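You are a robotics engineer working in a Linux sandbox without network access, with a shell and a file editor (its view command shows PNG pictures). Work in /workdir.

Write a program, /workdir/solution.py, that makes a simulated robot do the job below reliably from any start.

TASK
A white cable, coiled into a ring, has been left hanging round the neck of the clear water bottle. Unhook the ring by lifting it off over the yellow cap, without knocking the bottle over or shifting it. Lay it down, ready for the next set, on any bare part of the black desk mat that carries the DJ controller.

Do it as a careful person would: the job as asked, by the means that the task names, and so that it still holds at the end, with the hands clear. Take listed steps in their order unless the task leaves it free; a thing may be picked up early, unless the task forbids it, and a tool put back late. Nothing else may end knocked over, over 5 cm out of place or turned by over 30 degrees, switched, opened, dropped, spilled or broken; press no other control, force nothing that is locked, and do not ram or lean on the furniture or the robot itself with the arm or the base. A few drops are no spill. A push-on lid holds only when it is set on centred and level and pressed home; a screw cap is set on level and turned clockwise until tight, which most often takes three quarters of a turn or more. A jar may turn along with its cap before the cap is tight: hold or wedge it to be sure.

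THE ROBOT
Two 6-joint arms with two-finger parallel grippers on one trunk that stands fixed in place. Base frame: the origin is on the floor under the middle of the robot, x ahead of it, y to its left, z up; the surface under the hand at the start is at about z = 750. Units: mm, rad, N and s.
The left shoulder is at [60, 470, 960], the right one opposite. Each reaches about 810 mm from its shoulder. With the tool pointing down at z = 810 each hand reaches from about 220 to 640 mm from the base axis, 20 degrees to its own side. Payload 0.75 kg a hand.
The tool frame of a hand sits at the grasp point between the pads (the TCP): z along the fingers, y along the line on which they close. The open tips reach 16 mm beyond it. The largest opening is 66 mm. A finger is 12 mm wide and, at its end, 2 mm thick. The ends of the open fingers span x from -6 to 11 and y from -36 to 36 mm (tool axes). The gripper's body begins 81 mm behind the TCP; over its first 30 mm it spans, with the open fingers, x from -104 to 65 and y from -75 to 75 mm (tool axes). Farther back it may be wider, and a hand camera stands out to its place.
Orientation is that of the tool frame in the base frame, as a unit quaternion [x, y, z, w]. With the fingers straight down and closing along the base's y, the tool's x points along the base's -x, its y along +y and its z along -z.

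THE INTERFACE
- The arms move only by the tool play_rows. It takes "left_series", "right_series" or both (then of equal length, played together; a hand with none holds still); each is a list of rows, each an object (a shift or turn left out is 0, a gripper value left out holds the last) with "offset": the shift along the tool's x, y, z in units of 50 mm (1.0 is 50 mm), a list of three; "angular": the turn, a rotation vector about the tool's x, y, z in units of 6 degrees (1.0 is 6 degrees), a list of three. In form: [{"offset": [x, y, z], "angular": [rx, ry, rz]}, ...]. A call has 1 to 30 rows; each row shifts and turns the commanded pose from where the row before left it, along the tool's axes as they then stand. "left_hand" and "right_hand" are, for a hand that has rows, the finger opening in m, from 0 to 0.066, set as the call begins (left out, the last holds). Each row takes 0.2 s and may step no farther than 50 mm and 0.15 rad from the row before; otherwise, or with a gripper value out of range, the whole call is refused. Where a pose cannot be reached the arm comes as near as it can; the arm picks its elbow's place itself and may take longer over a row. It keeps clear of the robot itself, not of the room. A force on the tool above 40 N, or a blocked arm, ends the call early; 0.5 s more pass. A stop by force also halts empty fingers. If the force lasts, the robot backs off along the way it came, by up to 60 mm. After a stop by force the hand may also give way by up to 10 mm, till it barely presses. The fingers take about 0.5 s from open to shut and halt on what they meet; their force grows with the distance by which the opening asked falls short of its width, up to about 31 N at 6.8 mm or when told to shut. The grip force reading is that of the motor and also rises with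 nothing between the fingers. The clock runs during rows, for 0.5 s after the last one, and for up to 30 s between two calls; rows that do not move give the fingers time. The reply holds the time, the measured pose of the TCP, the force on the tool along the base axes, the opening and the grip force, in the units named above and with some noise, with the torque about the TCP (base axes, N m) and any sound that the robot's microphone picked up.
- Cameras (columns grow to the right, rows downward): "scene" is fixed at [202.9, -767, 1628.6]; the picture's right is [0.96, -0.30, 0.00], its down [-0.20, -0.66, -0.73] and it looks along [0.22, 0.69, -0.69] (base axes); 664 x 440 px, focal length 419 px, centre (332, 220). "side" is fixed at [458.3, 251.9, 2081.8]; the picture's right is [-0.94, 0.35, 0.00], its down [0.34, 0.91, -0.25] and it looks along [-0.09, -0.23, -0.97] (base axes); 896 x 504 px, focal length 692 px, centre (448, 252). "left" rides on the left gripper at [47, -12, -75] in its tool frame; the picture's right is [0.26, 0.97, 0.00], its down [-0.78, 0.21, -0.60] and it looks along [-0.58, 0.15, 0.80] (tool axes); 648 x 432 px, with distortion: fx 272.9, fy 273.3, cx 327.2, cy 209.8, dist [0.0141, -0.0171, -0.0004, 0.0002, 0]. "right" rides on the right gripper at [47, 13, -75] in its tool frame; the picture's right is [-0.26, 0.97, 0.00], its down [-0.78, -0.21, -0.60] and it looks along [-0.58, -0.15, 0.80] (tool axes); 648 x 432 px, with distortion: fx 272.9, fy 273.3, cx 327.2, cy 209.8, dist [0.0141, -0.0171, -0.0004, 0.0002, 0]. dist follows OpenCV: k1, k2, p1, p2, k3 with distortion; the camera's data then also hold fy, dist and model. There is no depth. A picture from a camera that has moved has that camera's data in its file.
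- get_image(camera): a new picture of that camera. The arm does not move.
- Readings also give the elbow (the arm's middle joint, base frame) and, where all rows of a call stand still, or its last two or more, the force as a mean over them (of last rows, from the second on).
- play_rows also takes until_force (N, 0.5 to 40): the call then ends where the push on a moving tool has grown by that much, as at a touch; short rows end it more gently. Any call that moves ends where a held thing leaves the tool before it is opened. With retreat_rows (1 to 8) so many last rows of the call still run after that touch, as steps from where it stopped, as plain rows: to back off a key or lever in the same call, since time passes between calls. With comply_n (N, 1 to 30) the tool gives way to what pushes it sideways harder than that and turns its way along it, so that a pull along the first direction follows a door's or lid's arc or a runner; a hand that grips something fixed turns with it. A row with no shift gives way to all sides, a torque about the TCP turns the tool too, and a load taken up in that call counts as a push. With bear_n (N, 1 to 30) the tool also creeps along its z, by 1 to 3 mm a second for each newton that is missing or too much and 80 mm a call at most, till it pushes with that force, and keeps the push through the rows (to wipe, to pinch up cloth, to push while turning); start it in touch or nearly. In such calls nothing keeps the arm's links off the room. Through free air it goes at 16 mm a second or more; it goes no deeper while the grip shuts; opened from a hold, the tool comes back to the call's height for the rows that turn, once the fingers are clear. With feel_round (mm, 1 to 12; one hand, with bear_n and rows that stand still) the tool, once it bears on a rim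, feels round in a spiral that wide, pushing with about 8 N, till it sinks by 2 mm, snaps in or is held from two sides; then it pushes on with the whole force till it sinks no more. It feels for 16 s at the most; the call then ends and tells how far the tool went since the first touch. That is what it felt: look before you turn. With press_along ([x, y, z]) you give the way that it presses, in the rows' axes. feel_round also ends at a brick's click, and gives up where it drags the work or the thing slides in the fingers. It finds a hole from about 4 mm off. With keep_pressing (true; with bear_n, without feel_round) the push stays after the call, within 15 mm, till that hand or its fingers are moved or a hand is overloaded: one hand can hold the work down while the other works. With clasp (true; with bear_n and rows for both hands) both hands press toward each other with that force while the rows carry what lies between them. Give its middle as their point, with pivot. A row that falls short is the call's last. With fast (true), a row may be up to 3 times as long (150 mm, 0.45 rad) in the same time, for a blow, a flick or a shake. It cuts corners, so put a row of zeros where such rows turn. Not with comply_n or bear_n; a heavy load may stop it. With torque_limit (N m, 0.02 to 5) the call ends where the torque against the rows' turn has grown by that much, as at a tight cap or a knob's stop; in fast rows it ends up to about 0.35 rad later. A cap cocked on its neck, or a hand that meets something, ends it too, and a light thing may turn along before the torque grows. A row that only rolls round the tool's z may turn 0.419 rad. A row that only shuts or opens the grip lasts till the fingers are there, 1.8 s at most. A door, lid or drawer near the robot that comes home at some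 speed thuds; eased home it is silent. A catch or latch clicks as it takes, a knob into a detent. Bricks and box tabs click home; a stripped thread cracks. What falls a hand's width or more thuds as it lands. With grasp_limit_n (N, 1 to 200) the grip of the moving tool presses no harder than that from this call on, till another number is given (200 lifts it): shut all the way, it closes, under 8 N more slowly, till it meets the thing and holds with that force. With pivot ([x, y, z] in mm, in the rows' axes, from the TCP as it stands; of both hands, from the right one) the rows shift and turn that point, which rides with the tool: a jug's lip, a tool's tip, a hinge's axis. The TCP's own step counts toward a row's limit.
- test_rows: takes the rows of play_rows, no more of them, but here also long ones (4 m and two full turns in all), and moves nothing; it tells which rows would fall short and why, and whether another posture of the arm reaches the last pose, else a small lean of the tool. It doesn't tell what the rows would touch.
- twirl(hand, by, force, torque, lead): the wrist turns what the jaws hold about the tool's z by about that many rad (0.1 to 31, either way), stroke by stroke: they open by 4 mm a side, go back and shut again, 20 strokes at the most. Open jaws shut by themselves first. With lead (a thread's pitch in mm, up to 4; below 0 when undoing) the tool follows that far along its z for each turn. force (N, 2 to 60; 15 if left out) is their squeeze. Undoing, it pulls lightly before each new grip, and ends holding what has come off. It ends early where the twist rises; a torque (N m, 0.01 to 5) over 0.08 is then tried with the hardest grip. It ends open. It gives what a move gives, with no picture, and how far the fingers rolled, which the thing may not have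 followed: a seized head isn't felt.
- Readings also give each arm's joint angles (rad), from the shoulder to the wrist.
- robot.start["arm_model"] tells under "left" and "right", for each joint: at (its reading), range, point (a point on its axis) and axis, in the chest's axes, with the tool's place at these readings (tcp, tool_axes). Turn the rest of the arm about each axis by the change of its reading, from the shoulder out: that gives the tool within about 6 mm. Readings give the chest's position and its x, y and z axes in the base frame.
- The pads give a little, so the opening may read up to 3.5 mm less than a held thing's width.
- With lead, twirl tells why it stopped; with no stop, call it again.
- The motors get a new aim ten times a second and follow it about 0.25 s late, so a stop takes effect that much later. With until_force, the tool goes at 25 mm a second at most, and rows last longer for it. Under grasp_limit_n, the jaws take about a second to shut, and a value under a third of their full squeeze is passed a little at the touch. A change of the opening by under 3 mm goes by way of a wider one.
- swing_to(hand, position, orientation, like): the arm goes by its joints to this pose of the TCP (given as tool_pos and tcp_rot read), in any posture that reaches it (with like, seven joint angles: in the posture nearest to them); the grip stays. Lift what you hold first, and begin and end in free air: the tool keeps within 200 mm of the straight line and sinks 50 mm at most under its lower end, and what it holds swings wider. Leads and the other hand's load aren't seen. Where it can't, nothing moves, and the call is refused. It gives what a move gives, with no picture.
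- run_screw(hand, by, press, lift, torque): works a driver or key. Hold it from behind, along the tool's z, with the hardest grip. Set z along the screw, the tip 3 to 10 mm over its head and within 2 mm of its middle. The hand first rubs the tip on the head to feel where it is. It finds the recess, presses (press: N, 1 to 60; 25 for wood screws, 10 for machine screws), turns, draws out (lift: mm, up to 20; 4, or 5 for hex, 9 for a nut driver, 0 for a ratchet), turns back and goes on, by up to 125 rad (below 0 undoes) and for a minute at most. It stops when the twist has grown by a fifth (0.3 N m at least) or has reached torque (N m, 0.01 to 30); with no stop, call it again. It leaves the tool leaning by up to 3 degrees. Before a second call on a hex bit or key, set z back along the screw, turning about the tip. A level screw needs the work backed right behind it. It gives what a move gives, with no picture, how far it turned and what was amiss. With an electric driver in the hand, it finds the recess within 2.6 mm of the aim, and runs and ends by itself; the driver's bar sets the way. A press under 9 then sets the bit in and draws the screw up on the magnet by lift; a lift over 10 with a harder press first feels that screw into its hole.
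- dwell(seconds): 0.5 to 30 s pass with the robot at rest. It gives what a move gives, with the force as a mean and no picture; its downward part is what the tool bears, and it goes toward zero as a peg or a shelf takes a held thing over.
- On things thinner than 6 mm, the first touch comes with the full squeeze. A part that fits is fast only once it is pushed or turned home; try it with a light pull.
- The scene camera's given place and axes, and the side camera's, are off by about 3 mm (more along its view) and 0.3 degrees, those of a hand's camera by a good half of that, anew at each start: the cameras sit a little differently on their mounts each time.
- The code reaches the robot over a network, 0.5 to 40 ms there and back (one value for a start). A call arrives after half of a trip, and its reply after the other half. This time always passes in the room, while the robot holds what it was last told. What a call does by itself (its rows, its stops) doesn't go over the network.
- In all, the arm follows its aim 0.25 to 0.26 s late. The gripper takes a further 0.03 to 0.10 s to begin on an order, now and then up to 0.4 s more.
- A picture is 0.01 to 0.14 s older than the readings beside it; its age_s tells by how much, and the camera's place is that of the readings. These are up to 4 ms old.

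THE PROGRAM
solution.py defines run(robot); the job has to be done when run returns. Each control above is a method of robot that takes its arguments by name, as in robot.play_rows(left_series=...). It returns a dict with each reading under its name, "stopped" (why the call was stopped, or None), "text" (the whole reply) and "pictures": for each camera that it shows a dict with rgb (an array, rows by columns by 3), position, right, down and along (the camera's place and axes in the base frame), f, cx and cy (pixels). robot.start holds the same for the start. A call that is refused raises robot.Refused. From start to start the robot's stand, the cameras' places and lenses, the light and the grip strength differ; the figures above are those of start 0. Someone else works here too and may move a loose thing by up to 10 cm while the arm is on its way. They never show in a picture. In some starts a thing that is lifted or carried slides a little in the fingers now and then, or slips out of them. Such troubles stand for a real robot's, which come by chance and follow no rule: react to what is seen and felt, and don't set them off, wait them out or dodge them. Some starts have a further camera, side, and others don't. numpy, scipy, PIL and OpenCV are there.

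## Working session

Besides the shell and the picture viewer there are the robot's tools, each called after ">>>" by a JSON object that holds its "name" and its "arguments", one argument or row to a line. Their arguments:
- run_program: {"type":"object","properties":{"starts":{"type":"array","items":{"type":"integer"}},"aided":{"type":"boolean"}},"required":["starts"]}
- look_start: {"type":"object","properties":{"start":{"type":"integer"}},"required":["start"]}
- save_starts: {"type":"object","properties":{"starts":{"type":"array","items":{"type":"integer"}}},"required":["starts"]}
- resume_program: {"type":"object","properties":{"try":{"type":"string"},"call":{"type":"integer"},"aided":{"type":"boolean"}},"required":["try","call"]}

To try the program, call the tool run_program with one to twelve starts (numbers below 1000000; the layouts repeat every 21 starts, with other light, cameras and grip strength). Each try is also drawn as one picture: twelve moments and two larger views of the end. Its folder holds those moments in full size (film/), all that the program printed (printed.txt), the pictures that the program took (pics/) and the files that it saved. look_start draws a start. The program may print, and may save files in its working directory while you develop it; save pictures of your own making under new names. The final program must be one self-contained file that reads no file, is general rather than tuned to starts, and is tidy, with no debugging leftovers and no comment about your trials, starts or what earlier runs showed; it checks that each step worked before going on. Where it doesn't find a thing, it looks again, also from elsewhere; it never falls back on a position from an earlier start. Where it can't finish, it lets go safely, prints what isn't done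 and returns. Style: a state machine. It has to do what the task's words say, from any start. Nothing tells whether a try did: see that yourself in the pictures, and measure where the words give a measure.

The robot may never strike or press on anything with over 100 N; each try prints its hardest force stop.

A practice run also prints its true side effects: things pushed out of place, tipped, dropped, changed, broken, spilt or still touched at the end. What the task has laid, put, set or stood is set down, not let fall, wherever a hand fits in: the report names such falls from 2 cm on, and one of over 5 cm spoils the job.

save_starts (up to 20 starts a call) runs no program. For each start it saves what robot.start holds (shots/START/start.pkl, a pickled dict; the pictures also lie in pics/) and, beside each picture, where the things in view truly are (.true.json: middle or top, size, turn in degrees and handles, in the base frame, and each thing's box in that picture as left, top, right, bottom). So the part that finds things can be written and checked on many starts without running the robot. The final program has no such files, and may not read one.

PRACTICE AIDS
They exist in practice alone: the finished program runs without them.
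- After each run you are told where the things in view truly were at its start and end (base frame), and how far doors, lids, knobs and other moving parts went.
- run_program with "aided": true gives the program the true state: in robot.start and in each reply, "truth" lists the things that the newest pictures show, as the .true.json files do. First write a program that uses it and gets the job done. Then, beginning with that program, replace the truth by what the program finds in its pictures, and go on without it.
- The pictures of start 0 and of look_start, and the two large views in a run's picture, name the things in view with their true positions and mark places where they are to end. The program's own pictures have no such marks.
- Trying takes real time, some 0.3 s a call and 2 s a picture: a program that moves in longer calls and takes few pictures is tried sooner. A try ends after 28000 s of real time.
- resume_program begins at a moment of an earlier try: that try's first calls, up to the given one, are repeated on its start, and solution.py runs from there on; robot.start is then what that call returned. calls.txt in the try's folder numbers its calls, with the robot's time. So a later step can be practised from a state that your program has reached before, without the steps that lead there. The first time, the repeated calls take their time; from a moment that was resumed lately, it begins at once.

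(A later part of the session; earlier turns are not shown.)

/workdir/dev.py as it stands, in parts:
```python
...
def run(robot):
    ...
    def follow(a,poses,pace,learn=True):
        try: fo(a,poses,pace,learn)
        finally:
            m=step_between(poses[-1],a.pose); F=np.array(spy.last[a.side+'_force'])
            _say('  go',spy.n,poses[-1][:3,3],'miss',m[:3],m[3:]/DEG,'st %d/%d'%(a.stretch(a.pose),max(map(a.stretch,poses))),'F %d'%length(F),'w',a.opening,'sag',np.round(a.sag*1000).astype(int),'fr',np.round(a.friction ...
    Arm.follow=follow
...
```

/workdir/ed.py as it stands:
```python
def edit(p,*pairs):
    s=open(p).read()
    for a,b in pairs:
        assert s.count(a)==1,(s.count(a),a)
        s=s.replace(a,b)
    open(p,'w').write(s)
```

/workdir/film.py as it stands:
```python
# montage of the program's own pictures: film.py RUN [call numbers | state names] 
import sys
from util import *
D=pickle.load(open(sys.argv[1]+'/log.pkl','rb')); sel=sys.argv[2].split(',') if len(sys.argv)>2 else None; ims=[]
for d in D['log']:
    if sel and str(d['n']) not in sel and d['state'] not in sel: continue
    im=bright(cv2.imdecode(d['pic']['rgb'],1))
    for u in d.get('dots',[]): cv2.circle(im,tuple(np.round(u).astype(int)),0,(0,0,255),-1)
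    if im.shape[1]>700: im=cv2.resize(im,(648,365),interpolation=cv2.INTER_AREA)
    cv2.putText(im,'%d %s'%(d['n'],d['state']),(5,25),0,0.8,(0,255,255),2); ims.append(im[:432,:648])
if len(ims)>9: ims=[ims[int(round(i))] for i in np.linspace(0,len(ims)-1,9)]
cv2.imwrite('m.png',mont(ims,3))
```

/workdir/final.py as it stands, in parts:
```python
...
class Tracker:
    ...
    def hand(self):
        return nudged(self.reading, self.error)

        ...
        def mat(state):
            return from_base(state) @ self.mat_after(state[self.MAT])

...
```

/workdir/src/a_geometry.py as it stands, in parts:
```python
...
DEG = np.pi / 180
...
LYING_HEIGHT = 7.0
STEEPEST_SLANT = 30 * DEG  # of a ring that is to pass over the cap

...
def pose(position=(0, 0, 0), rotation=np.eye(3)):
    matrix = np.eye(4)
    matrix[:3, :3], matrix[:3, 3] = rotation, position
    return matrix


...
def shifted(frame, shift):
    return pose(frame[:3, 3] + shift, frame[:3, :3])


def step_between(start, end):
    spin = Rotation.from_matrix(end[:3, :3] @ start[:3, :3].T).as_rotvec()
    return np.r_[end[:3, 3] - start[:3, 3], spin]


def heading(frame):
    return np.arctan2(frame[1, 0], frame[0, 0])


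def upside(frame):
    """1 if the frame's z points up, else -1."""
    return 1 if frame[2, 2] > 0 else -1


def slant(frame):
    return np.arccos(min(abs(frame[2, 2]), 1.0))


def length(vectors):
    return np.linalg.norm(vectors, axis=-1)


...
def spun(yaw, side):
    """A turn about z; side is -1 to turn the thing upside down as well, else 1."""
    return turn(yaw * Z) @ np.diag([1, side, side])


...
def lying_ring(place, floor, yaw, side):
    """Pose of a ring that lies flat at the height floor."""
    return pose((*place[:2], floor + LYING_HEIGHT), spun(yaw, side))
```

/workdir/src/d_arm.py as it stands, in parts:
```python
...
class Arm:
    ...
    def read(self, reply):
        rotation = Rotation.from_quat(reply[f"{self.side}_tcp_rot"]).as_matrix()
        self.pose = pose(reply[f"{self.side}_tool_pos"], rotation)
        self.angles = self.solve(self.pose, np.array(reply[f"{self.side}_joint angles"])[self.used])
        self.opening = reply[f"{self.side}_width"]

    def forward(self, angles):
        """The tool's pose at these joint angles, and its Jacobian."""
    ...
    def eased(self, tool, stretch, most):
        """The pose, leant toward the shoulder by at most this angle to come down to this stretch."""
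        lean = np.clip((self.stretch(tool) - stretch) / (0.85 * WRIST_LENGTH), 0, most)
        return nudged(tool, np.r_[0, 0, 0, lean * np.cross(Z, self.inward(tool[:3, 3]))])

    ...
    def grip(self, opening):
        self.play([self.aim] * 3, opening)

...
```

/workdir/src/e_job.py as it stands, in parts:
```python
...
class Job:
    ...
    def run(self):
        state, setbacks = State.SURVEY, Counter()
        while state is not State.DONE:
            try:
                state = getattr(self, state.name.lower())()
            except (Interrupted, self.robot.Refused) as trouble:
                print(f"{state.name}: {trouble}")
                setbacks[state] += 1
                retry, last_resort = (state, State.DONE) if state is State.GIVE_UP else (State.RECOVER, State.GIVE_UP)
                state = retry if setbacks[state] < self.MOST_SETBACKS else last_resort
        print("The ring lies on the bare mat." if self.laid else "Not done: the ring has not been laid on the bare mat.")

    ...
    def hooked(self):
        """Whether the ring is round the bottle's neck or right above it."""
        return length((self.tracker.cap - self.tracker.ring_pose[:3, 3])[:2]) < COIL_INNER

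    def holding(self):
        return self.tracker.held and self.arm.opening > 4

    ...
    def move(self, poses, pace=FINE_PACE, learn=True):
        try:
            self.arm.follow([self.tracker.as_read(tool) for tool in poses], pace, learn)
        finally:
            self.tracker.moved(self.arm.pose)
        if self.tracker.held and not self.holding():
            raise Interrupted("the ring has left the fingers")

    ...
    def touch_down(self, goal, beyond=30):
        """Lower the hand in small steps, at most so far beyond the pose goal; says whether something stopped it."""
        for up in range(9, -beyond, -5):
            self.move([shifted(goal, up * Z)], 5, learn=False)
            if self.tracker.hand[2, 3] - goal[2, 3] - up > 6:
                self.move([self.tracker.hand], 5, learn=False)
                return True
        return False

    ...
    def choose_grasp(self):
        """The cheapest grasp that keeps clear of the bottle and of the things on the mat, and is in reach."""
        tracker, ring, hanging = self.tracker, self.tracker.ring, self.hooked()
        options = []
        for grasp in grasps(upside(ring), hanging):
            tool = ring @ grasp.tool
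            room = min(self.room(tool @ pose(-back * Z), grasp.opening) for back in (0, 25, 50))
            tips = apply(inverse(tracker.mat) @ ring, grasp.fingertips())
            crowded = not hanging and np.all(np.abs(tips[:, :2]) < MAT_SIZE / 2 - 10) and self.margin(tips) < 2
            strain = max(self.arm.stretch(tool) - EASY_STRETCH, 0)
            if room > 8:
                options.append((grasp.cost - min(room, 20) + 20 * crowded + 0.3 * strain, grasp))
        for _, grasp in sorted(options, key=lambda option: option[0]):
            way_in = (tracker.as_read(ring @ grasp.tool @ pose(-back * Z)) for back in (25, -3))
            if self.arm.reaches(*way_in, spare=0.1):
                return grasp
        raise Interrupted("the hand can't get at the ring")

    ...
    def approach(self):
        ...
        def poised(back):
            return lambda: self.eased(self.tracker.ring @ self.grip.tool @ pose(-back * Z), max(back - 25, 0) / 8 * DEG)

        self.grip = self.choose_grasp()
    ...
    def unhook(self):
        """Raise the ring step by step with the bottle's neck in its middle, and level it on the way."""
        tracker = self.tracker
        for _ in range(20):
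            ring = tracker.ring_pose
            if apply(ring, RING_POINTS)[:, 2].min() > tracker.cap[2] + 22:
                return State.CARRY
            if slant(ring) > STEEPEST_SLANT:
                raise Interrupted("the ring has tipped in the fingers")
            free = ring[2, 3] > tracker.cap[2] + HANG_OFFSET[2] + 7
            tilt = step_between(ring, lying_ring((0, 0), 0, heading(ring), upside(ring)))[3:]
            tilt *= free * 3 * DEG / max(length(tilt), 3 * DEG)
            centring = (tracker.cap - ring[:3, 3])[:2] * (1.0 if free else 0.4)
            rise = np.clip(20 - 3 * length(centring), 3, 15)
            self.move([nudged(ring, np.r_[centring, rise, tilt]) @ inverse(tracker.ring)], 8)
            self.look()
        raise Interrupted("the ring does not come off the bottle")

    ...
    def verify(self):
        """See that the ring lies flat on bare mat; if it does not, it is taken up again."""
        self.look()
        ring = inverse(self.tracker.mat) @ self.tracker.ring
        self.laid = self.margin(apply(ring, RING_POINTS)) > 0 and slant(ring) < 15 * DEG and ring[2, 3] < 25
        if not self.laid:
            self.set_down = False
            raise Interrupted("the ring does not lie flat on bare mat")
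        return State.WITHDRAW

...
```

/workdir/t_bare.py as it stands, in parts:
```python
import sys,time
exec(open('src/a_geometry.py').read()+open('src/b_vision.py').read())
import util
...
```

```bash
cd /workdir && sed -n '/== search_desk/,$p' runs/016_start22/trace.txt | grep -v -E "^  (match)" | cut -c1-215 | head -60; echo ......; sed -n '/== search_desk/,$p' runs/016_start26/trace.txt | grep -v -E "^  (match)" | cut -c1-215 | head -32
```

```text
== search_desk call 78 t 113.4
  go 80 [246.  240.3 916. ] miss [ 1.1 -1.6  7.8] [-1.  -0.8  0.6] st 309/561 F 11 w 65.9 sag [ -2 -11  -8  -2   0   6] fr [ 3 16  6  2  3  5]
  see 81 {'mat': 0.43} err [ 2.6 -7.   5. ] [ 1.7 -4.  -0.8] cap [372.6  99.3 965.9] ring TRUE ([211.0, 253.0, 757.0], 87.0, 180) [370.0, 100.0, 960.0]
  see 81 {'ring': 0.57, 'mat': 0.44} err [ 2.4 -6.7  5.3] [ 1.6 -4.  -0.9] cap [372.4  99.4 966. ] ring [213.3 231.5 757.5] [89.1 -2.9 -1.3] TRUE ([211.0, 253.0, 757.0], 87.0, 180) [370.0, 100.0, 960.0]
  see 81 {'ring': 0.63, 'mat': 0.44} err [ 3.  -6.9  5.7] [ 1.7 -3.9 -0.9] cap [372.7  99.3 966. ] ring [213.6 231.5 756. ] [ 88.5  -0.3 175.9] TRUE ([211.0, 253.0, 757.0], 87.0, 180) [370.0, 100.0, 960.0]
  see 81 {'ring': 0.44, 'mat': 0.39} err [ 3.6 -5.4 10. ] [ 1.9 -3.5 -0.7] cap [372.4  99.5 966.2] ring [215.9 235.5 788.5] [107.2 -12.8  -6.2] TRUE ([211.0, 253.0, 757.0], 87.0, 180) [370.0, 100.0, 960.0]
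  see 81 {'ring': 0.44, 'mat': 0.4} err [ 3.3 -5.5  8.6] [ 1.7 -3.6 -0.7] cap [372.4  99.5 966.1] ring [216.3 235.4 791.4] [ 98.6 -14.5 174.4] TRUE ([211.0, 253.0, 757.0], 87.0, 180) [370.0, 100.0, 960.0]
  see 81 {'ring': 0.66, 'mat': 0.44} err [ 3.  -6.9  5.7] [ 1.7 -3.9 -0.9] cap [372.7  99.3 966. ] ring [213.7 231.6 755.8] [ 88.4  -0.4 174.2] TRUE ([211.0, 253.0, 757.0], 87.0, 180) [370.0, 100.0, 960.0]
  see 81 {'ring': 0.59, 'mat': 0.44} err [ 3.  -6.8  5.5] [ 1.7 -3.9 -0.9] cap [372.7  99.4 966. ] ring [213.9 231.6 756.1] [91.  -1.  -6.2] TRUE ([211.0, 253.0, 757.0], 87.0, 180) [370.0, 100.0, 960.0]
== approach call 81 t 119.4
  test 82 left hand would fall short: row 5, 6, 7, 8, 9, 10, 11, 12 (row 5: the arm would meet the robot's body; short by 23.0 mm and 0.244 rad; no clear posture reaches 
  test 83 left hand would fall short: row 4, 5, 6, 7, 8, 9, 10, 11, 12 (row 4: the arm would meet the robot's body; short by 4.0 mm and 0.035 rad; no clear posture reache
  test 84 left hand would fall short: row 5, 6, 7, 8, 9, 10, 11, 12 (row 5: the arm would meet the robot's body; short by 21.0 mm and 0.209 rad; no clear posture reaches 
  test 85 left hand would fall short: row 4, 5, 6, 7, 8, 9, 10, 11, 12 (row 4: the arm would meet the robot's body; short by 18.0 mm and 0.209 rad; no clear posture reach
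  test 86 left hand would fall short: row 5, 6, 7, 8, 9, 10, 11, 12 (row 5: the arm would meet the robot's body; short by 22.0 mm and 0.209 rad; no clear posture reaches 
  test 87 left hand would fall short: row 5, 6, 7, 8, 9, 10, 11, 12 (row 5: the arm would meet the robot's body; short by 6.0 mm and 0.209 rad; no clear posture reaches t
  test 88 left hand would fall short: row 3, 4, 5, 6, 7, 8, 9, 10, 11, 12 (row 3: the arm would meet the robot's body; short by 9.0 mm and 0.122 rad; no clear posture rea
  test 89 left hand would fall short: row 5, 6, 7, 8, 9, 10, 11, 12 (row 5: the arm would meet the robot's body; short by 23.0 mm and 0.227 rad; no clear posture reaches 
  test 90 left hand would fall short: row 12 (row 12: the arm would meet the robot's body; short by 3.0 mm and 0.0 rad; no clear posture reaches the last pose from here; 
  test 91 left hand would fall short: row 6, 7, 8, 9, 10, 11, 12 (row 6: the arm would meet the robot's body; short by 5.0 mm and 0.175 rad; no clear posture reaches the 
  test 92 left hand would fall short: row 6, 7, 8, 9, 10, 11, 12 (row 6: the arm would meet the robot's body; short by 3.0 mm and 0.087 rad; no clear posture reaches the 
  test 93 left hand would fall short: row 5, 6, 7, 8, 9, 10, 11, 12 (row 5: the arm would meet the robot's body; short by 7.0 mm and 0.122 rad; no clear posture reaches t
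  test 94 left hand would fall short: row 4, 5, 6, 7, 8, 9, 10, 11, 12 (row 4: the arm would meet the robot's body; short by 9.0 mm and 0.157 rad; no clear posture reache
  test 95 left hand would fall short: row 4, 5, 6, 7, 8, 9, 10, 11, 12 (row 4: the arm would meet the robot's body; short by 17.0 mm and 0.227 rad; no clear posture reach
  test 96 left hand would fall short: row 4, 5, 6, 7, 8, 9, 10, 11, 12 (row 4: the arm would meet the robot's body; short by 17.0 mm and 0.157 rad; no clear posture reach
  test 97 left hand would fall short: row 4, 5, 6, 7, 8, 9, 10, 11, 12 (row 4: the arm would meet the robot's body; short by 11.0 mm and 0.07 rad; no clear posture reache
  test 98 left hand would fall short: row 5, 6, 7, 8, 9, 10, 11, 12 (row 5: the arm would meet the robot's body; short by 10.0 mm and 0.314 rad; no clear posture reaches 
  test 99 left hand would fall short: row 5, 6, 7, 8, 9, 10, 11, 12 (row 5: the arm would meet the robot's body; short by 5.0 mm and 0.157 rad; no clear posture reaches t
  test 100 left hand would fall short: row 5, 6, 7, 8, 9, 10, 11, 12 (row 5: the arm would meet the robot's body; short by 24.0 mm and 0.244 rad; no clear posture reaches 
  test 101 left hand would fall short: row 5, 6, 7, 8, 9, 10, 11, 12 (row 5: the arm would meet the robot's body; short by 3.0 mm and 0.14 rad; no clear posture reaches th
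  test 102 left hand would fall short: row 6, 7, 8, 9, 10, 11, 12 (row 6: the arm would meet the robot's body; short by 6.0 mm and 0.209 rad; no clear posture reaches the 
  test 103 left hand would fall short: row 12 (row 12: the arm would meet the robot's body; short by 6.0 mm and 0.0 rad; no clear posture reaches the last pose from here; 
  test 104 left hand would fall short: row 6, 7, 8, 9, 10, 11, 12 (row 6: the arm would meet the robot's body; short by 10.0 mm and 0.279 rad; no clear posture reaches the
  test 105 left hand would fall short: row 8, 9, 10, 11, 12 (row 8: the arm would meet the robot's body; short by 7.0 mm and 0.0 rad; no clear posture reaches the last pos
  test 106 left hand would fall short: row 6, 7, 8, 9, 10, 11, 12 (row 6: the arm would meet the robot's body; short by 8.0 mm and 0.209 rad; no clear posture reaches the 
  grasp [-24.7  19.1  -8.5] [-120.    8.    0.] room 57
  go 109 [230.4 219.3 860.1] miss [-1.6  0.4  1.9] [-0.1  0.2  0.8] st 313/314 F 10 w 65.9 sag [ -2 -11  -8  -2   0   6] fr [ 3 16  6  2  3  5]
  grip 110 32 w 32.1 moved [ 0.4 -0.3  0.1] F [-4.1, 4.4, 2.9]
  see 111 {'ring': 0.54, 'mat': 0.0} err [ 3.1 -4.   1.7] [ 1.6 -3.8 -1. ] cap [372.7  99.5 965.9] ring [213.8 231.4 757.2] [ 88.5   0.3 172.8] TRUE ([211.0, 253.0, 757.0], 87.0, 180) [370.0, 100.0, 960.0]
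  go 112 [227.8 214.4 821.2] miss [ 0.6 -4.1  5.5] [-0.7 -0.5  0. ] st 303/302 F 5 w 32.1 sag [-6 -4 -4 -1 -2  2] fr [ 2 19  7  2  4  7]
  see 113 {'ring': 0.49, 'mat': 0.0} err [ 2.5 -5.3  1.5] [ 1.6 -3.8 -1.2] cap [372.7  99.4 965.9] ring [213.9 231.4 757.2] [ 88.5   0.3 172.7] TRUE ([211.0, 253.0, 757.0], 87.0, 180) [370.0, 100.0, 960.0]
  go 114 [228.6 213.4 791.6] miss [ 1.  -0.6  1.8] [-0.3 -0.   0.1] st 298/298 F 5 w 32.1 sag [-4 -1 -4 -4 -3  4] fr [ 2 20  8  2  4  6]
  see 115 {'ring': 0.41, 'mat': 0.0} err [ 2.4 -5.5  1.2] [ 1.6 -3.6 -1.6] cap [372.7  99.4 965.9] ring [213.9 231.4 757.4] [ 88.5   0.2 172.2] TRUE ([211.0, 253.0, 757.0], 87.0, 180) [370.0, 100.0, 960.0]
  go 116 [228.5 212.6 779.2] miss [ 0.9  0.6 -0.6] [0.1 0.1 0.4] st 297/296 F 7 w 32.1 sag [-2 -3 -3 -5 -4  4] fr [ 3 20  8  2  5  6]
  see 117 {'ring': 0.39, 'mat': 0.0} err [ 2.7 -5.9  1.2] [ 1.9 -3.5 -1.6] cap [372.7  99.4 965.9] ring [213.9 231.4 757.5] [ 88.6   0.5 172.1] TRUE ([211.0, 253.0, 757.0], 87.0, 180) [370.0, 100.0, 960.0]
  go 118 [228.4 212.3 776.6] miss [-0.3  0.2 -0.7] [ 0.1 -0.3  0.1] st 293/294 F 7 w 32.1 sag [-2 -3 -3 -5 -4  4] fr [ 3 20  8  2  5  6]
  go 119 [228.4 212.3 771.6] miss [ 0.7 -2.3  0.9] [-0.3 -0.3  0.1] st 295/294 F 9 w 32.1 sag [-2 -3 -3 -5 -4  4] fr [ 3 20  8  2  5  6]
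  go 120 [228.4 212.3 766.6] miss [-0.4 -0.8  2.4] [-0.2 -0.1 -0.2] st 293/294 F 13 w 32.1 sag [-2 -3 -3 -5 -4  4] fr [ 3 20  8  2  5  6]
  go 121 [228.4 212.3 761.6] miss [ 0.2 -1.8  7.3] [-0.3 -0.2  0.1] st 294/294 F 39 w 33.8 sag [-2 -3 -3 -5 -4  4] fr [ 3 20  8  2  5  6]
  go 122 [228.6 210.5 768.9] miss [-0.2  0.4  0.1] [0.1 0.  0.1] st 294/294 F 19 w 33.2 sag [-2 -3 -3 -5 -4  4] fr [ 3 20  8  2  5  6]
== grasp call 122 t 143.6
  !! 123 play_rows stopped in row 1 (left hand): the force on the tool passed its limit at 51 N (the readings are from after the stop); the commanded pose is now the measured one | ["left joints allow a turn about t
  PRINT GRASP: stopped in row 1 (left hand): the force on the tool passed its limit at 51 N (the readings are from after the stop); the commanded pose is now the measured one
== recover call 123 t 144.4
  release z 757.5 [ 88.6   0.5 172.1] F [-0.5, -1.3, 1.1]
  grip 124 32 w 31.6 moved [0.4 0.  0.2] F [-1.2, 0.6, -1.3]
  go 125 [227.2 216.3 833.8] miss [ 2.7 -1.3  2.8] [-0.3 -0.1  0.6] st 300/298 F 10 w 31.9 sag [ 1 -1  1 -7 -7  2] fr [ 2 19  6  3  3  5]
== survey call 125 t 147.6
  go 126 [ 230. -620. 1070.] miss [-0.4 -0.1  0.8] [ 0.5 -0.6  0. ] st 384/384 F 6 w 65.9 sag [0 0 0 0 0 0] fr [ 4 20 13  4  7  6]
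  go 128 [ 227.3  625.9 1068.8] miss [-5.   2.7 -4.1] [-0.5 -0.1  0.5] st 388/392 F 7 w 31.9 sag [ 1 -1  1 -7 -7  2] fr [ 2 19  6  3  3  5]
......
== search_desk call 78 t 123.5
  go 80 [ 383.4  217.8 1026.7] miss [ 1.3 -1.4  4.5] [ 0.3 -0.8  0.2] st 453/526 F 17 w 65.8 sag [ 1  2 -3 -4 -4 -1] fr [ 3 13  7  2  4  2]
  see 81 {'cap': 0.41, 'mat': 0.56} err [-0.  -0.1  1.9] [ 3.5 -1.2 -2.7] cap [366.4 144.4 966. ] ring TRUE ([336.0, 203.0, 757.0], -137.0, 0) [370.0, 150.0, 960.0]
  see 81 {'cap': 0.41, 'ring': 0.73, 'mat': 0.59} err [0.6 0.2 2.2] [ 3.5 -1.  -2.8] cap [366.6 144.4 966. ] ring [349.1 211.2 758.1] [-137.2    0.    -0.9] TRUE ([336.0, 203.0, 757.0], -137.0, 0) [370.0, 150.0, 960
  see 81 {'cap': 0.41, 'ring': 0.66, 'mat': 0.6} err [0.8 0.5 2.5] [ 3.4 -0.9 -2.8] cap [366.6 144.5 966.1] ring [348.9 211.4 757.3] [-138.3    2.4  178.1] TRUE ([336.0, 203.0, 757.0], -137.0, 0) [370.0, 150.0, 960.
  see 81 {'cap': 0.4, 'ring': 0.58, 'mat': 0.59} err [3.2 2.5 7.1] [ 3.5 -0.2 -2.8] cap [366.7 145.  966.3] ring [351.4 214.5 787.1] [-137.7    8.6    1. ] TRUE ([336.0, 203.0, 757.0], -137.0, 0) [370.0, 150.0, 960.
  see 81 {'cap': 0.39, 'ring': 0.51, 'mat': 0.6} err [3.6 2.6 7. ] [ 3.4 -0.1 -2.8] cap [366.9 145.  966.3] ring [351.7 214.6 786.9] [-139.1   11.5  179.5] TRUE ([336.0, 203.0, 757.0], -137.0, 0) [370.0, 150.0, 960.
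  see 81 {'cap': 0.41, 'ring': 0.75, 'mat': 0.6} err [0.8 0.2 2.2] [ 3.4 -0.9 -2.8] cap [366.6 144.3 966.1] ring [348.8 211.2 757.5] [-137.1   -0.3   -1.7] TRUE ([336.0, 203.0, 757.0], -137.0, 0) [370.0, 150.0, 960.
  see 81 {'cap': 0.41, 'ring': 0.65, 'mat': 0.61} err [0.9 0.4 2.4] [ 3.4 -0.9 -2.8] cap [366.7 144.4 966.1] ring [348.7 211.2 756.8] [-138.5    1.4  177.5] TRUE ([336.0, 203.0, 757.0], -137.0, 0) [370.0, 150.0, 960
== approach call 81 t 127.3
  grasp [-30.9  -7.3   6. ] [  90.  -32. -180.] room 21
  go 85 [331.9 274.5 847.7] miss [ 3.5 -1.6  6.4] [ 0.1 -0.9  0. ] st 242/453 F 4 w 65.8 sag [ 1  2 -3 -4 -4 -1] fr [ 3 13  7  2  4  2]
  grip 86 32 w 31.8 moved [ 0.4  1.9 -0.7] F [3.9, 0.6, 1.5]
  see 87 {'ring': 0.59, 'mat': 0.23} err [ -4.5 -13.4   5.5] [ 3.  -1.5 -3.8] cap [366.5 142.3 966.3] ring [352.7 212.9 760.3] [-135.7   -0.8   -3.5] TRUE ([336.0, 203.0, 757.0], -137.0, 0) [370.0, 150.0, 960.0]
  go 88 [356.7 272.2 809.2] miss [ 3.3 -0.3  7.5] [ 0.1 -0.9  0. ] st 264/263 F 12 w 31.8 sag [  0  12  -1   6  -1 -11] fr [ 4 18  5  6  3  7]
  see 89 {'ring': 0.62, 'mat': 0.15} err [ -2.9 -13.7   7.3] [ 2.4 -1.4 -3.9] cap [366.6 142.4 966.3] ring [352.5 212.9 761. ] [-135.6   -0.7   -4.5] TRUE ([336.0, 203.0, 757.0], -137.0, 0) [370.0, 150.0, 960.0]
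  go 90 [355.5 271.8 808.7] miss [-0.5  0.7  0.9] [ 0.2 -0.   0.2] st 265/265 F 11 w 31.8 sag [ -1  14  -2  16   1 -21] fr [ 3 19  6  2  3  2]
  see 91 {'ring': 0.59, 'mat': 0.06} err [ -3.5 -12.6   6.5] [ 2.3 -1.4 -3.9] cap [366.5 142.5 966.2] ring [352.5 212.8 761.1] [-135.6   -0.6   -4.7] TRUE ([336.0, 203.0, 757.0], -137.0, 0) [370.0, 150.0, 960.0]
  go 92 [365.5 260.3 783.2] miss [-1.   1.1 -2. ] [ 0.5  0.2 -0. ] st 279/279 F 12 w 31.8 sag [ -2  12  -2  21   4 -25] fr [ 3 18  6  4  3  4]
  see 93 {'ring': 0.57, 'mat': 0.0} err [ -1.  -14.6   7.3] [ 2.3 -1.2 -4. ] cap [366.8 142.4 966.3] ring [352.3 212.9 761.4] [-135.5   -0.6   -5.5] TRUE ([336.0, 203.0, 757.0], -137.0, 0) [370.0, 150.0, 960.0]
  go 94 [367.1 257.9 771.2] miss [0.3 0.1 1.1] [ 0.1 -0.1 -0.1] st 284/284 F 11 w 31.8 sag [ -2  14  -2  31   4 -35] fr [ 3 19  6  6  3  9]
  see 95 {'ring': 0.57, 'mat': 0.0} err [ -0.3 -14.5   7.2] [ 2.  -1.1 -4. ] cap [367.  142.4 966.3] ring [352.2 212.9 761.4] [-135.6   -0.5   -6.2] TRUE ([336.0, 203.0, 757.0], -137.0, 0) [370.0, 150.0, 960.0]
  go 96 [370.  253.8 769.7] miss [ 0.3  0.8 -1.1] [0.2 0.4 0.5] st 292/291 F 11 w 31.8 sag [ -2  14  -2  31   4 -35] fr [ 3 19  6  6  3  9]
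  go 97 [370.  253.8 764.7] miss [0.8 1.3 1.5] [ 0.2 -0.   0.1] st 291/291 F 16 w 31.5 sag [ -2  14  -2  31   4 -35] fr [ 3 19  6  6  3  9]
  go 98 [370.  253.8 759.7] miss [1.5 1.3 5.8] [ 0.  -0.4  0.4] st 290/291 F 27 w 30.8 sag [ -2  14  -2  31   4 -35] fr [ 3 19  6  6  3  9]
  !! 99 play_rows stopped in row 4 (left hand): the force on the tool passed its limit at 40 N (the readings are from after the stop); the commanded pose is now the measured one | ["left joints allow a turn about th
  go 99 [370.  253.8 754.7] miss [ 3.2  0.9 10.7] [-0.2 -1.   0.4] st 290/292 F 4 w 31.1 sag [ -2  14  -2  31   4 -35] fr [ 3 19  6  6  3  9]
  PRINT APPROACH: stopped in row 4 (left hand): the force on the tool passed its limit at 40 N (the readings are from after the stop); the commanded pose is now the measured one
== recover call 99 t 157.8
  release z 761.4 [-135.6   -0.5   -6.2] F [-2.5, 0.8, 3.3]
  grip 100 32 w 31.1 moved [-0.2 -0.1  0.1] F [-1.1, -1.7, 1.7]
  go 101 [352.7 275.5 823.5] miss [-0.1 -0.6 -3.3] [-0.2  0.5  0.1] st 265/281 F 13 w 31.8 sag [  0   8  -1  21   3 -25] fr [ 2 22  6  6  3 10]
```

```bash
cd /workdir && for r in 016_start30 011_start1001 011_start6006 011_start9009 016_start28; do sed -n '/== lay/,/== verify/p' runs/$r/trace.txt | grep -E "^  (go|grip|release)" | sed -E 's/ sag.*//' | cut -c1-130 | tail -9; echo; done; sed -n '/== search_desk/,$p' runs/016_start29/trace.txt | grep -v -E "^  (test)" | cut -c1-200 | head -30
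```

```text
  go 54 [381.9  20.  774. ] miss [ 1.1 -0.8  1. ] [-0.5  0.   0.1] st 540/540 F 20 w 33.9
  go 55 [381.9  20.  769. ] miss [ 0.9 -2.6  1.4] [-0.2 -0.4 -0.4] st 541/540 F 21 w 33.9
  go 56 [381.9  20.  764. ] miss [ 1.5 -2.5  4.7] [-0.6 -0.5 -0.2] st 540/540 F 16 w 33.9
  go 57 [381.9  20.  759. ] miss [ 1.6 -2.6  9.6] [-0.7 -0.5 -0.2] st 540/540 F 18 w 33.9
  go 58 [383.5  17.4 768.6] miss [0.1 0.  0.1] [-0.  -0.   0.5] st 540/540 F 9 w 33.9
  release z 764.9 [ 0.7 -5.2 -0.2] F [-2.6, 3.9, 8.0]
  grip 59 42 w 41.8 moved [ 0.3 -1.   0.2] F [0.5, -2.4, 6.3]
  grip 60 56 w 55.2 moved [-0.2 -2.1  0.3] F [8.0, -15.3, 6.8]
  go 61 [373.9  18.  833. ] miss [-1.7 -0.2 -2.5] [ 0.1  0.  -0.3] st 538/539 F 14 w 55.8

  go 46 [318.5 -33.2 802. ] miss [ 0.7  2.6 -6.9] [0.8 0.3 0.3] st 552/552 F 6 w 34.0
  go 48 [318.5 -33.4 801.8] miss [ 0.4  3.1 -7.7] [ 0.7  0.3 -0.2] st 551/552 F 27 w 34.0
  go 50 [318.5 -33.4 785.8] miss [0.9 0.9 1.1] [ 0.1 -0.1  0.4] st 551/551 F 5 w 34.0
  go 52 [318.5 -33.5 780.7] miss [-1.3  2.3 -3. ] [0.7 0.3 0.2] st 551/551 F 17 w 34.0
  go 53 [318.5 -33.5 775.7] miss [-0.3 -0.6  0.1] [-0.2 -0.1 -0.2] st 550/551 F 5 w 34.0
  go 54 [318.5 -33.5 770.7] miss [ 0.  -0.8  2.4] [-0.1 -0.2 -0.1] st 551/550 F 16 w 34.0
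  go 55 [318.5 -33.5 765.7] miss [ 0.2 -1.6  7.2] [-0.3 -0.3 -0.1] st 551/550 F 15 w 34.1
  go 58 [309.3 -34.9 837.2] miss [-1.8 -0.6 -1.3] [-0.1  0.2 -0.1] st 551/551 F 8 w 55.7

  go 47 [377.2  15.4 800.4] miss [ 0.8 -0.   2.1] [ 0.2 -0.6 -0.1] st 536/536 F 7 w 33.9
  go 49 [377.2  15.2 784.3] miss [1.1 0.5 0.8] [ 0.1 -0.5 -0.2] st 535/536 F 6 w 33.9
  go 51 [377.2  15.3 779.5] miss [1.  1.  1.4] [-0.1 -0.1 -0.2] st 535/535 F 8 w 33.9
  go 52 [377.2  15.3 774.5] miss [-1.3  0.2 -0.8] [ 0.3  0.1 -0.2] st 535/535 F 22 w 33.9
  go 53 [377.2  15.3 769.5] miss [-0.2  0.5  1.8] [0.1 0.1 0.2] st 535/535 F 13 w 33.9
  go 54 [377.2  15.3 764.5] miss [-0.   0.2  6.6] [0.2 0.1 0. ] st 536/535 F 15 w 33.9
  go 57 [ 453.4  199.8 1033.5] miss [ 1.4  0.5 -6. ] [0.8 0.4 0.1] st 509/538 F 20 w 45.9
  go 59 [ 372.   259.7 1079.1] miss [ 2.   1.5 -1.2] [ 0.4  0.4 -0.3] st 457/509 F 16 w 45.9

  go 47 [377.1  10.8 800.7] miss [ 0.  -0.1 -0.4] [ 0.3 -0.1 -0.1] st 541/540 F 6 w 34.0
  go 49 [377.1  10.9 784.8] miss [-0.1 -0.6  1.3] [ 0.2 -0.1 -0.1] st 540/539 F 8 w 34.0
  go 51 [377.1  10.9 779.8] miss [ 0.6  0.7 -0.4] [-0.3 -0.3  0.2] st 537/539 F 8 w 34.0
  go 52 [377.1  10.9 774.8] miss [0.1 1.7 0.2] [ 0.1 -0.1  0.2] st 538/539 F 24 w 34.0
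  go 53 [377.1  10.9 769.8] miss [ 1.2 -0.1  2. ] [-0.  -0.1 -0. ] st 539/539 F 20 w 34.0
  go 54 [377.1  10.9 764.8] miss [ 2.  -0.9  6.4] [-0.3 -0.7 -0.3] st 538/539 F 17 w 34.0
  go 57 [369.3  10.1 835.5] miss [-1.2  0.6 -1.5] [ 0.4 -0.2  0. ] st 537/538 F 7 w 56.4

  go 112 [244.6 -97.  781.3] miss [ 0.3  0.2 -2.4] [-0.2  0.1  0.2] st 569/570 F 14 w 9.9
  go 113 [244.6 -97.  776.3] miss [ 3.  -1.9  3.1] [-0.5 -0.4  0.1] st 571/570 F 24 w 9.9
  go 114 [244.6 -97.  771.3] miss [ 2.6 -2.9  5.9] [-0.9 -0.5  0.1] st 570/570 F 17 w 10.1
  go 115 [244.6 -97.  766.3] miss [ 2.6 -2.7 10.4] [-1.  -0.5 -0.1] st 569/570 F 12 w 10.1
  go 116 [247.2 -99.7 776.7] miss [-0.2 -0.4 -1.3] [-0.  -0.1 -0.1] st 569/569 F 8 w 10.3
  release z 762.5 [ 3.2 -9.1 -8.4] F [-1.6, 6.1, 5.2]
  grip 117 18 w 18.6 moved [ 0.2  1.8 -2. ] F [5.8, -16.9, 6.9]
  grip 118 32 w 31.4 moved [-1.8 -2.2  1. ] F [1.2, -3.1, 4.3]
  go 119 [243.7 -91.5 839.7] miss [-0.5  0.4  0.5] [-0.1 -0.4 -0.5] st 564/567 F 27 w 31.5

== search_desk call 72 t 107.7
  go 74 [339.6  12.9 919.2] miss [ 1.  -2.5  0.6] [-0.2 -0.4 -0. ] st 523/533 F 9 w 65.9 sag [ -4  -6 -13   1   7  -5] fr [ 2 22  7  3  4  4]
  see 75 {'mat': 0.51} err [-0.5  4.1  0.9] [ 4.3 -1.  -0.2] cap [364.5 148.6 966. ] ring TRUE ([329.0, 14.0, 760.0], 1.0, 0) [370.0, 150.0, 960.0]
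  match 0.88 of 60
  see 75 {'ring': 0.71, 'mat': 0.53} err [-0.6  4.7 -0.6] [ 4.2 -1.  -0.3] cap [364.5 148.8 965.9] ring [301.2  13.1 762.2] [ 1.6 -1.3  4.2] TRUE ([329.0, 14.0, 760.0], 1.0, 0) [370.0, 150.0, 960.0]
  match 0.84 of 60
  see 75 {'ring': 0.58, 'mat': 0.53} err [-0.7  4.4 -0.3] [ 4.3 -1.  -0.3] cap [364.5 148.7 965.9] ring [301.4  13.3 761.8] [   1.2   -0.3 -178.2] TRUE ([329.0, 14.0, 760.0], 1.0, 0) [370.0, 150.0, 96
  match 0.43 of 60
  see 75 {'ring': 0.71, 'mat': 0.55} err [ 2.9  3.6 12.9] [ 4.   0.  -0.3] cap [365.6 149.1 966.5] ring [302.6  11.5 781.4] [ 1.8 -2.9  6.3] TRUE ([329.0, 14.0, 760.0], 1.0, 0) [370.0, 150.0, 960.0]
  match 0.43 of 60
  see 75 {'ring': 0.57, 'mat': 0.56} err [ 2.3  3.9 12. ] [ 4.   0.2 -0.3] cap [365.2 149.3 966.5] ring [302.7  12.1 784.6] [   1.4   -6.  -173.9] TRUE ([329.0, 14.0, 760.0], 1.0, 0) [370.0, 150.0, 96
  match 0.91 of 60
  see 75 {'ring': 0.73, 'mat': 0.54} err [-0.6  4.9 -0.8] [ 4.1 -1.  -0.4] cap [364.6 148.9 965.9] ring [301.2  13.1 762.9] [ 1.5 -1.6  5.7] TRUE ([329.0, 14.0, 760.0], 1.0, 0) [370.0, 150.0, 960.0]
  match 0.85 of 60
  see 75 {'ring': 0.59, 'mat': 0.54} err [-0.6  4.9 -0.9] [ 4.1 -1.  -0.4] cap [364.6 148.9 965.9] ring [301.3  13.  763.1] [   2.    -1.8 -173.9] TRUE ([329.0, 14.0, 760.0], 1.0, 0) [370.0, 150.0, 96
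== approach call 75 t 112.2
  grasp [60.   0.5  9. ] [  0.   0. 180.] room 35
  go 77 [358.9  -0.7 873.9] miss [ 0.5 -1.4 -1.3] [ 0.  -0.2 -0.3] st 552/552 F 21 w 65.9 sag [ -4  -6 -13   1   7  -5] fr [ 2 22  7  3  4  4]
  grip 78 52 w 52.2 moved [ 0.  -0.2 -0.2] F [-1.6, 2.7, 2.8]
  match 0.88 of 1
  see 79 {'ring': 0.75, 'mat': 0.44} err [-2.7  6.4 -1.6] [ 4.  -1.1 -0.6] cap [364.4 149.  965.9] ring [301.4  13.  762.9] [ 1.4 -1.   6.5] TRUE ([329.0, 14.0, 760.0], 1.0, 0) [370.0, 150.0, 960.0]
  go 80 [363.1   1.3 829.2] miss [-0.7 -0.2 -1.4] [ 0.3  0.1 -0.1] st 558/557 F 22 w 52.2 sag [ -5  -9 -10   2   4  -5] fr [ 2 20  5  3  3  4]
  match 0.85 of 1
  see 81 {'ring': 0.7, 'mat': 0.46} err [-2.3  6.7 -0.5] [ 4.2 -1.1 -0.9] cap [364.5 149.  965.9] ring [301.3  13.  762.6] [ 1.3 -0.5  5.6] TRUE ([329.0, 14.0, 760.0], 1.0, 0) [370.0, 150.0, 960.0]
  go 82 [363.4   4.9 797.4] miss [ 1.  -0.9 -0.4] [-0.2 -0.3 -0.3] st 562/562 F 25 w 52.2 sag [ -5 -10  -9   3   7  -2] fr [ 2 20  5  4  4  3]
  match 0.16 of 1
  PRINT APPROACH: the ring is not where it was
== recover call 83 t 120.9
  release z 762.6 [ 1.3 -0.5  5.6] F [-14.4, 21.4, 2.1]
  grip 84 52 w 52.2 moved [ 0.2 -0.1 -0.1] F [-13.9, 18.6, 1.8]
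```

```bash
cd /workdir && sed -n '/== recover call 83/,$p' runs/016_start29/trace.txt | grep -E "^==|TRUE" | sed -E 's/err.*TRUE/TRUE/' | cut -c1-150 | head -14; python film.py runs/016_start29 79,81,83
```

```text
== recover call 83 t 120.9
== survey call 85 t 124.0
== map_mat call 92 t 138.3
  see 95 {'mat': 0.35} TRUE ([418.0, -10.0, 760.0], 4.0, 0) [370.0, 150.0, 960.0]
== find_bottle call 95 t 151.3
  see 98 {'mat': 0.5} TRUE ([418.0, -10.0, 760.0], 4.0, 0) [370.0, 150.0, 960.0]
  see 98 {'cap': 0.44, 'mat': 0.52} TRUE ([418.0, -10.0, 760.0], 4.0, 0) [370.0, 150.0, 960.0]
  see 100 {'cap': 0.53, 'mat': 0.59} TRUE ([418.0, -10.0, 760.0], 4.0, 0) [370.0, 150.0, 960.0]
== find_ring call 100 t 156.8
  see 102 {'cap': 0.5, 'mat': 0.58} TRUE ([418.0, -10.0, 760.0], 4.0, 0) [370.0, 150.0, 960.0]
  see 102 {'cap': 0.51, 'ring': 0.17, 'mat': 0.53} TRUE ([418.0, -10.0, 760.0], 4.0, 0) [370.0, 150.0, 960.0]
  see 102 {'cap': 0.51, 'ring': 0.2, 'mat': 0.51} TRUE ([418.0, -10.0, 760.0], 4.0, 0) [370.0, 150.0, 960.0]
  see 104 {'cap': 0.47, 'mat': 0.59} TRUE ([418.0, -10.0, 760.0], 4.0, 0) [370.0, 150.0, 960.0]
  see 104 {'cap': 0.48, 'ring': 0.14, 'mat': 0.56} TRUE ([418.0, -10.0, 760.0], 4.0, 0) [370.0, 150.0, 960.0]
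```

View /workdir/m.png

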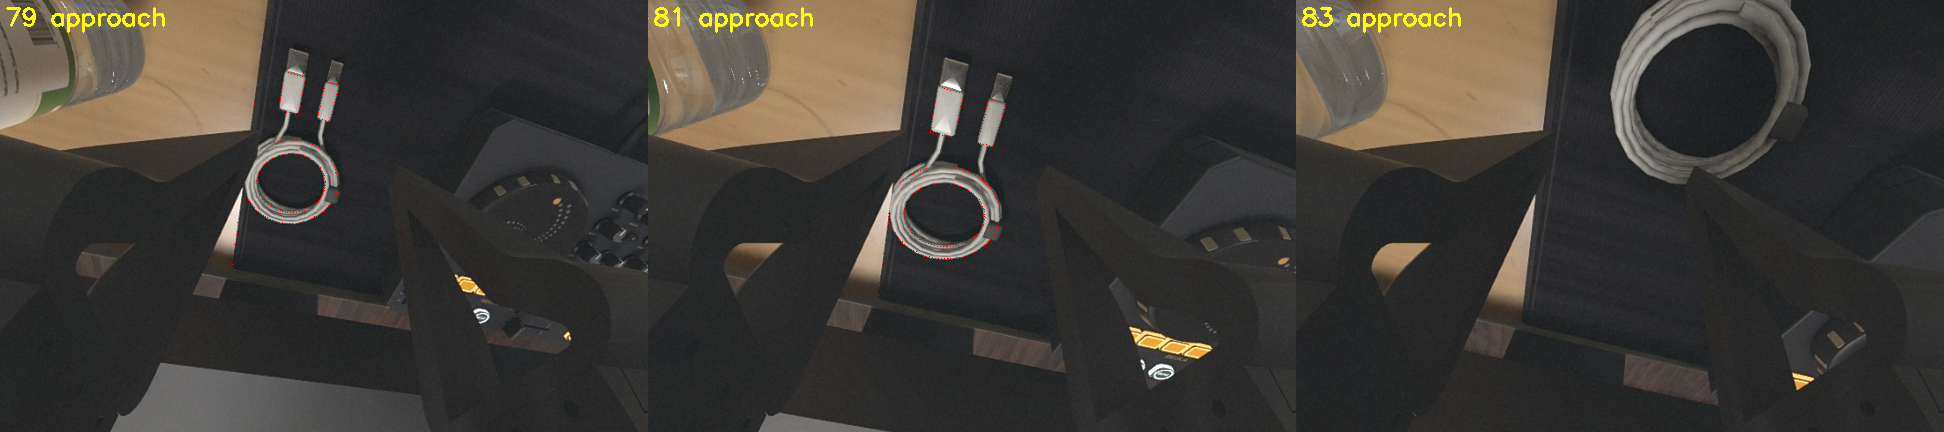

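```bash
cd /workdir && python - <<'E'
from ed import edit
edit('src/a_geometry.py',
('''    return pose((*place[:2], floor + LYING_HEIGHT), spun(yaw, side))
''','''    return pose((*place[:2], floor + LYING_HEIGHT), spun(yaw, side))


def levelled(ring):
    return pose(ring[:3, 3], spun(heading(ring), upside(ring)))
'''),
("STEEPEST_SLANT = 30 * DEG","FLAT_SLANT = 15 * DEG  # up to which a lying ring counts as flat\nSTEEPEST_SLANT = 30 * DEG"))
edit('src/d_arm.py',
('''        self.opening = reply[f"{self.side}_width"]
''','''        self.opening = reply[f"{self.side}_width"]
        self.upward_force = reply[f"{self.side}_force"][2]
'''))
edit('src/e_job.py',
('''        for up in range(9, -beyond, -5):
            self.move([shifted(goal, up * Z)], 5, learn=False)
            if self.tracker.hand[2, 3] - goal[2, 3] - up > 6:
                self.move([self.tracker.hand], 5, learn=False)
''','''        free_force = self.arm.upward_force
        for up in range(9, -beyond, -4):
            self.move([shifted(goal, up * Z)], 5, learn=False)
            if self.tracker.hand[2, 3] - goal[2, 3] - up > 6 or self.arm.upward_force - free_force > 16:
                self.move([shifted(self.tracker.hand, Z)], 5, learn=False)
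'''),
('''    def holding(self):''','''    def ring_to_grasp(self):
        """The ring's pose; one that lies nearly flat is taken as level, since its slant is hard to see."""
        ring = self.tracker.ring
        return levelled(ring) if slant(ring) < FLAT_SLANT and not self.hooked() else ring

    def holding(self):'''),
("tracker, ring, hanging = self.tracker, self.tracker.ring, self.hooked()","tracker, ring, hanging = self.tracker, self.ring_to_grasp(), self.hooked()"),
('''            return lambda: self.eased(self.tracker.ring @ self.grip.tool @ pose(-back * Z), max(back - 25, 0) / 8 * DEG)
''','''            lean = max(back - 25, 0) / 8 * DEG
            return lambda: self.eased(self.ring_to_grasp() @ self.grip.tool @ pose(-back * Z), lean)
'''),
("tilt = step_between(ring, lying_ring((0, 0), 0, heading(ring), upside(ring)))[3:]","tilt = step_between(ring, levelled(ring))[3:]"),
("slant(ring) < 15 * DEG and","slant(ring) < FLAT_SLANT and"),
('''        print("The ring lies on the bare mat." if self.laid else "Not done: the ring has not been laid on the bare mat.")''',
 '''        print("The ring lies on the bare mat." if self.laid else "Not done: the ring is not laid on the bare mat.")'''))
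edit('dev.py',("'F %d'%length(F),","'F %d z %d'%(length(F),F[2]),"))
E
python mkinj.py '26:dropat,30,80,990,10,-50' '22:dropat,-90,-20,990,-30,60' '31:dropat,-80,60,985,0,0' '32:dropat,20,-90,985,20,20'  && ./mk.sh inj.py; awk 'length>120{print FILENAME": "FNR": "length}' src/*.py
```

```text
1419 solution.py
```

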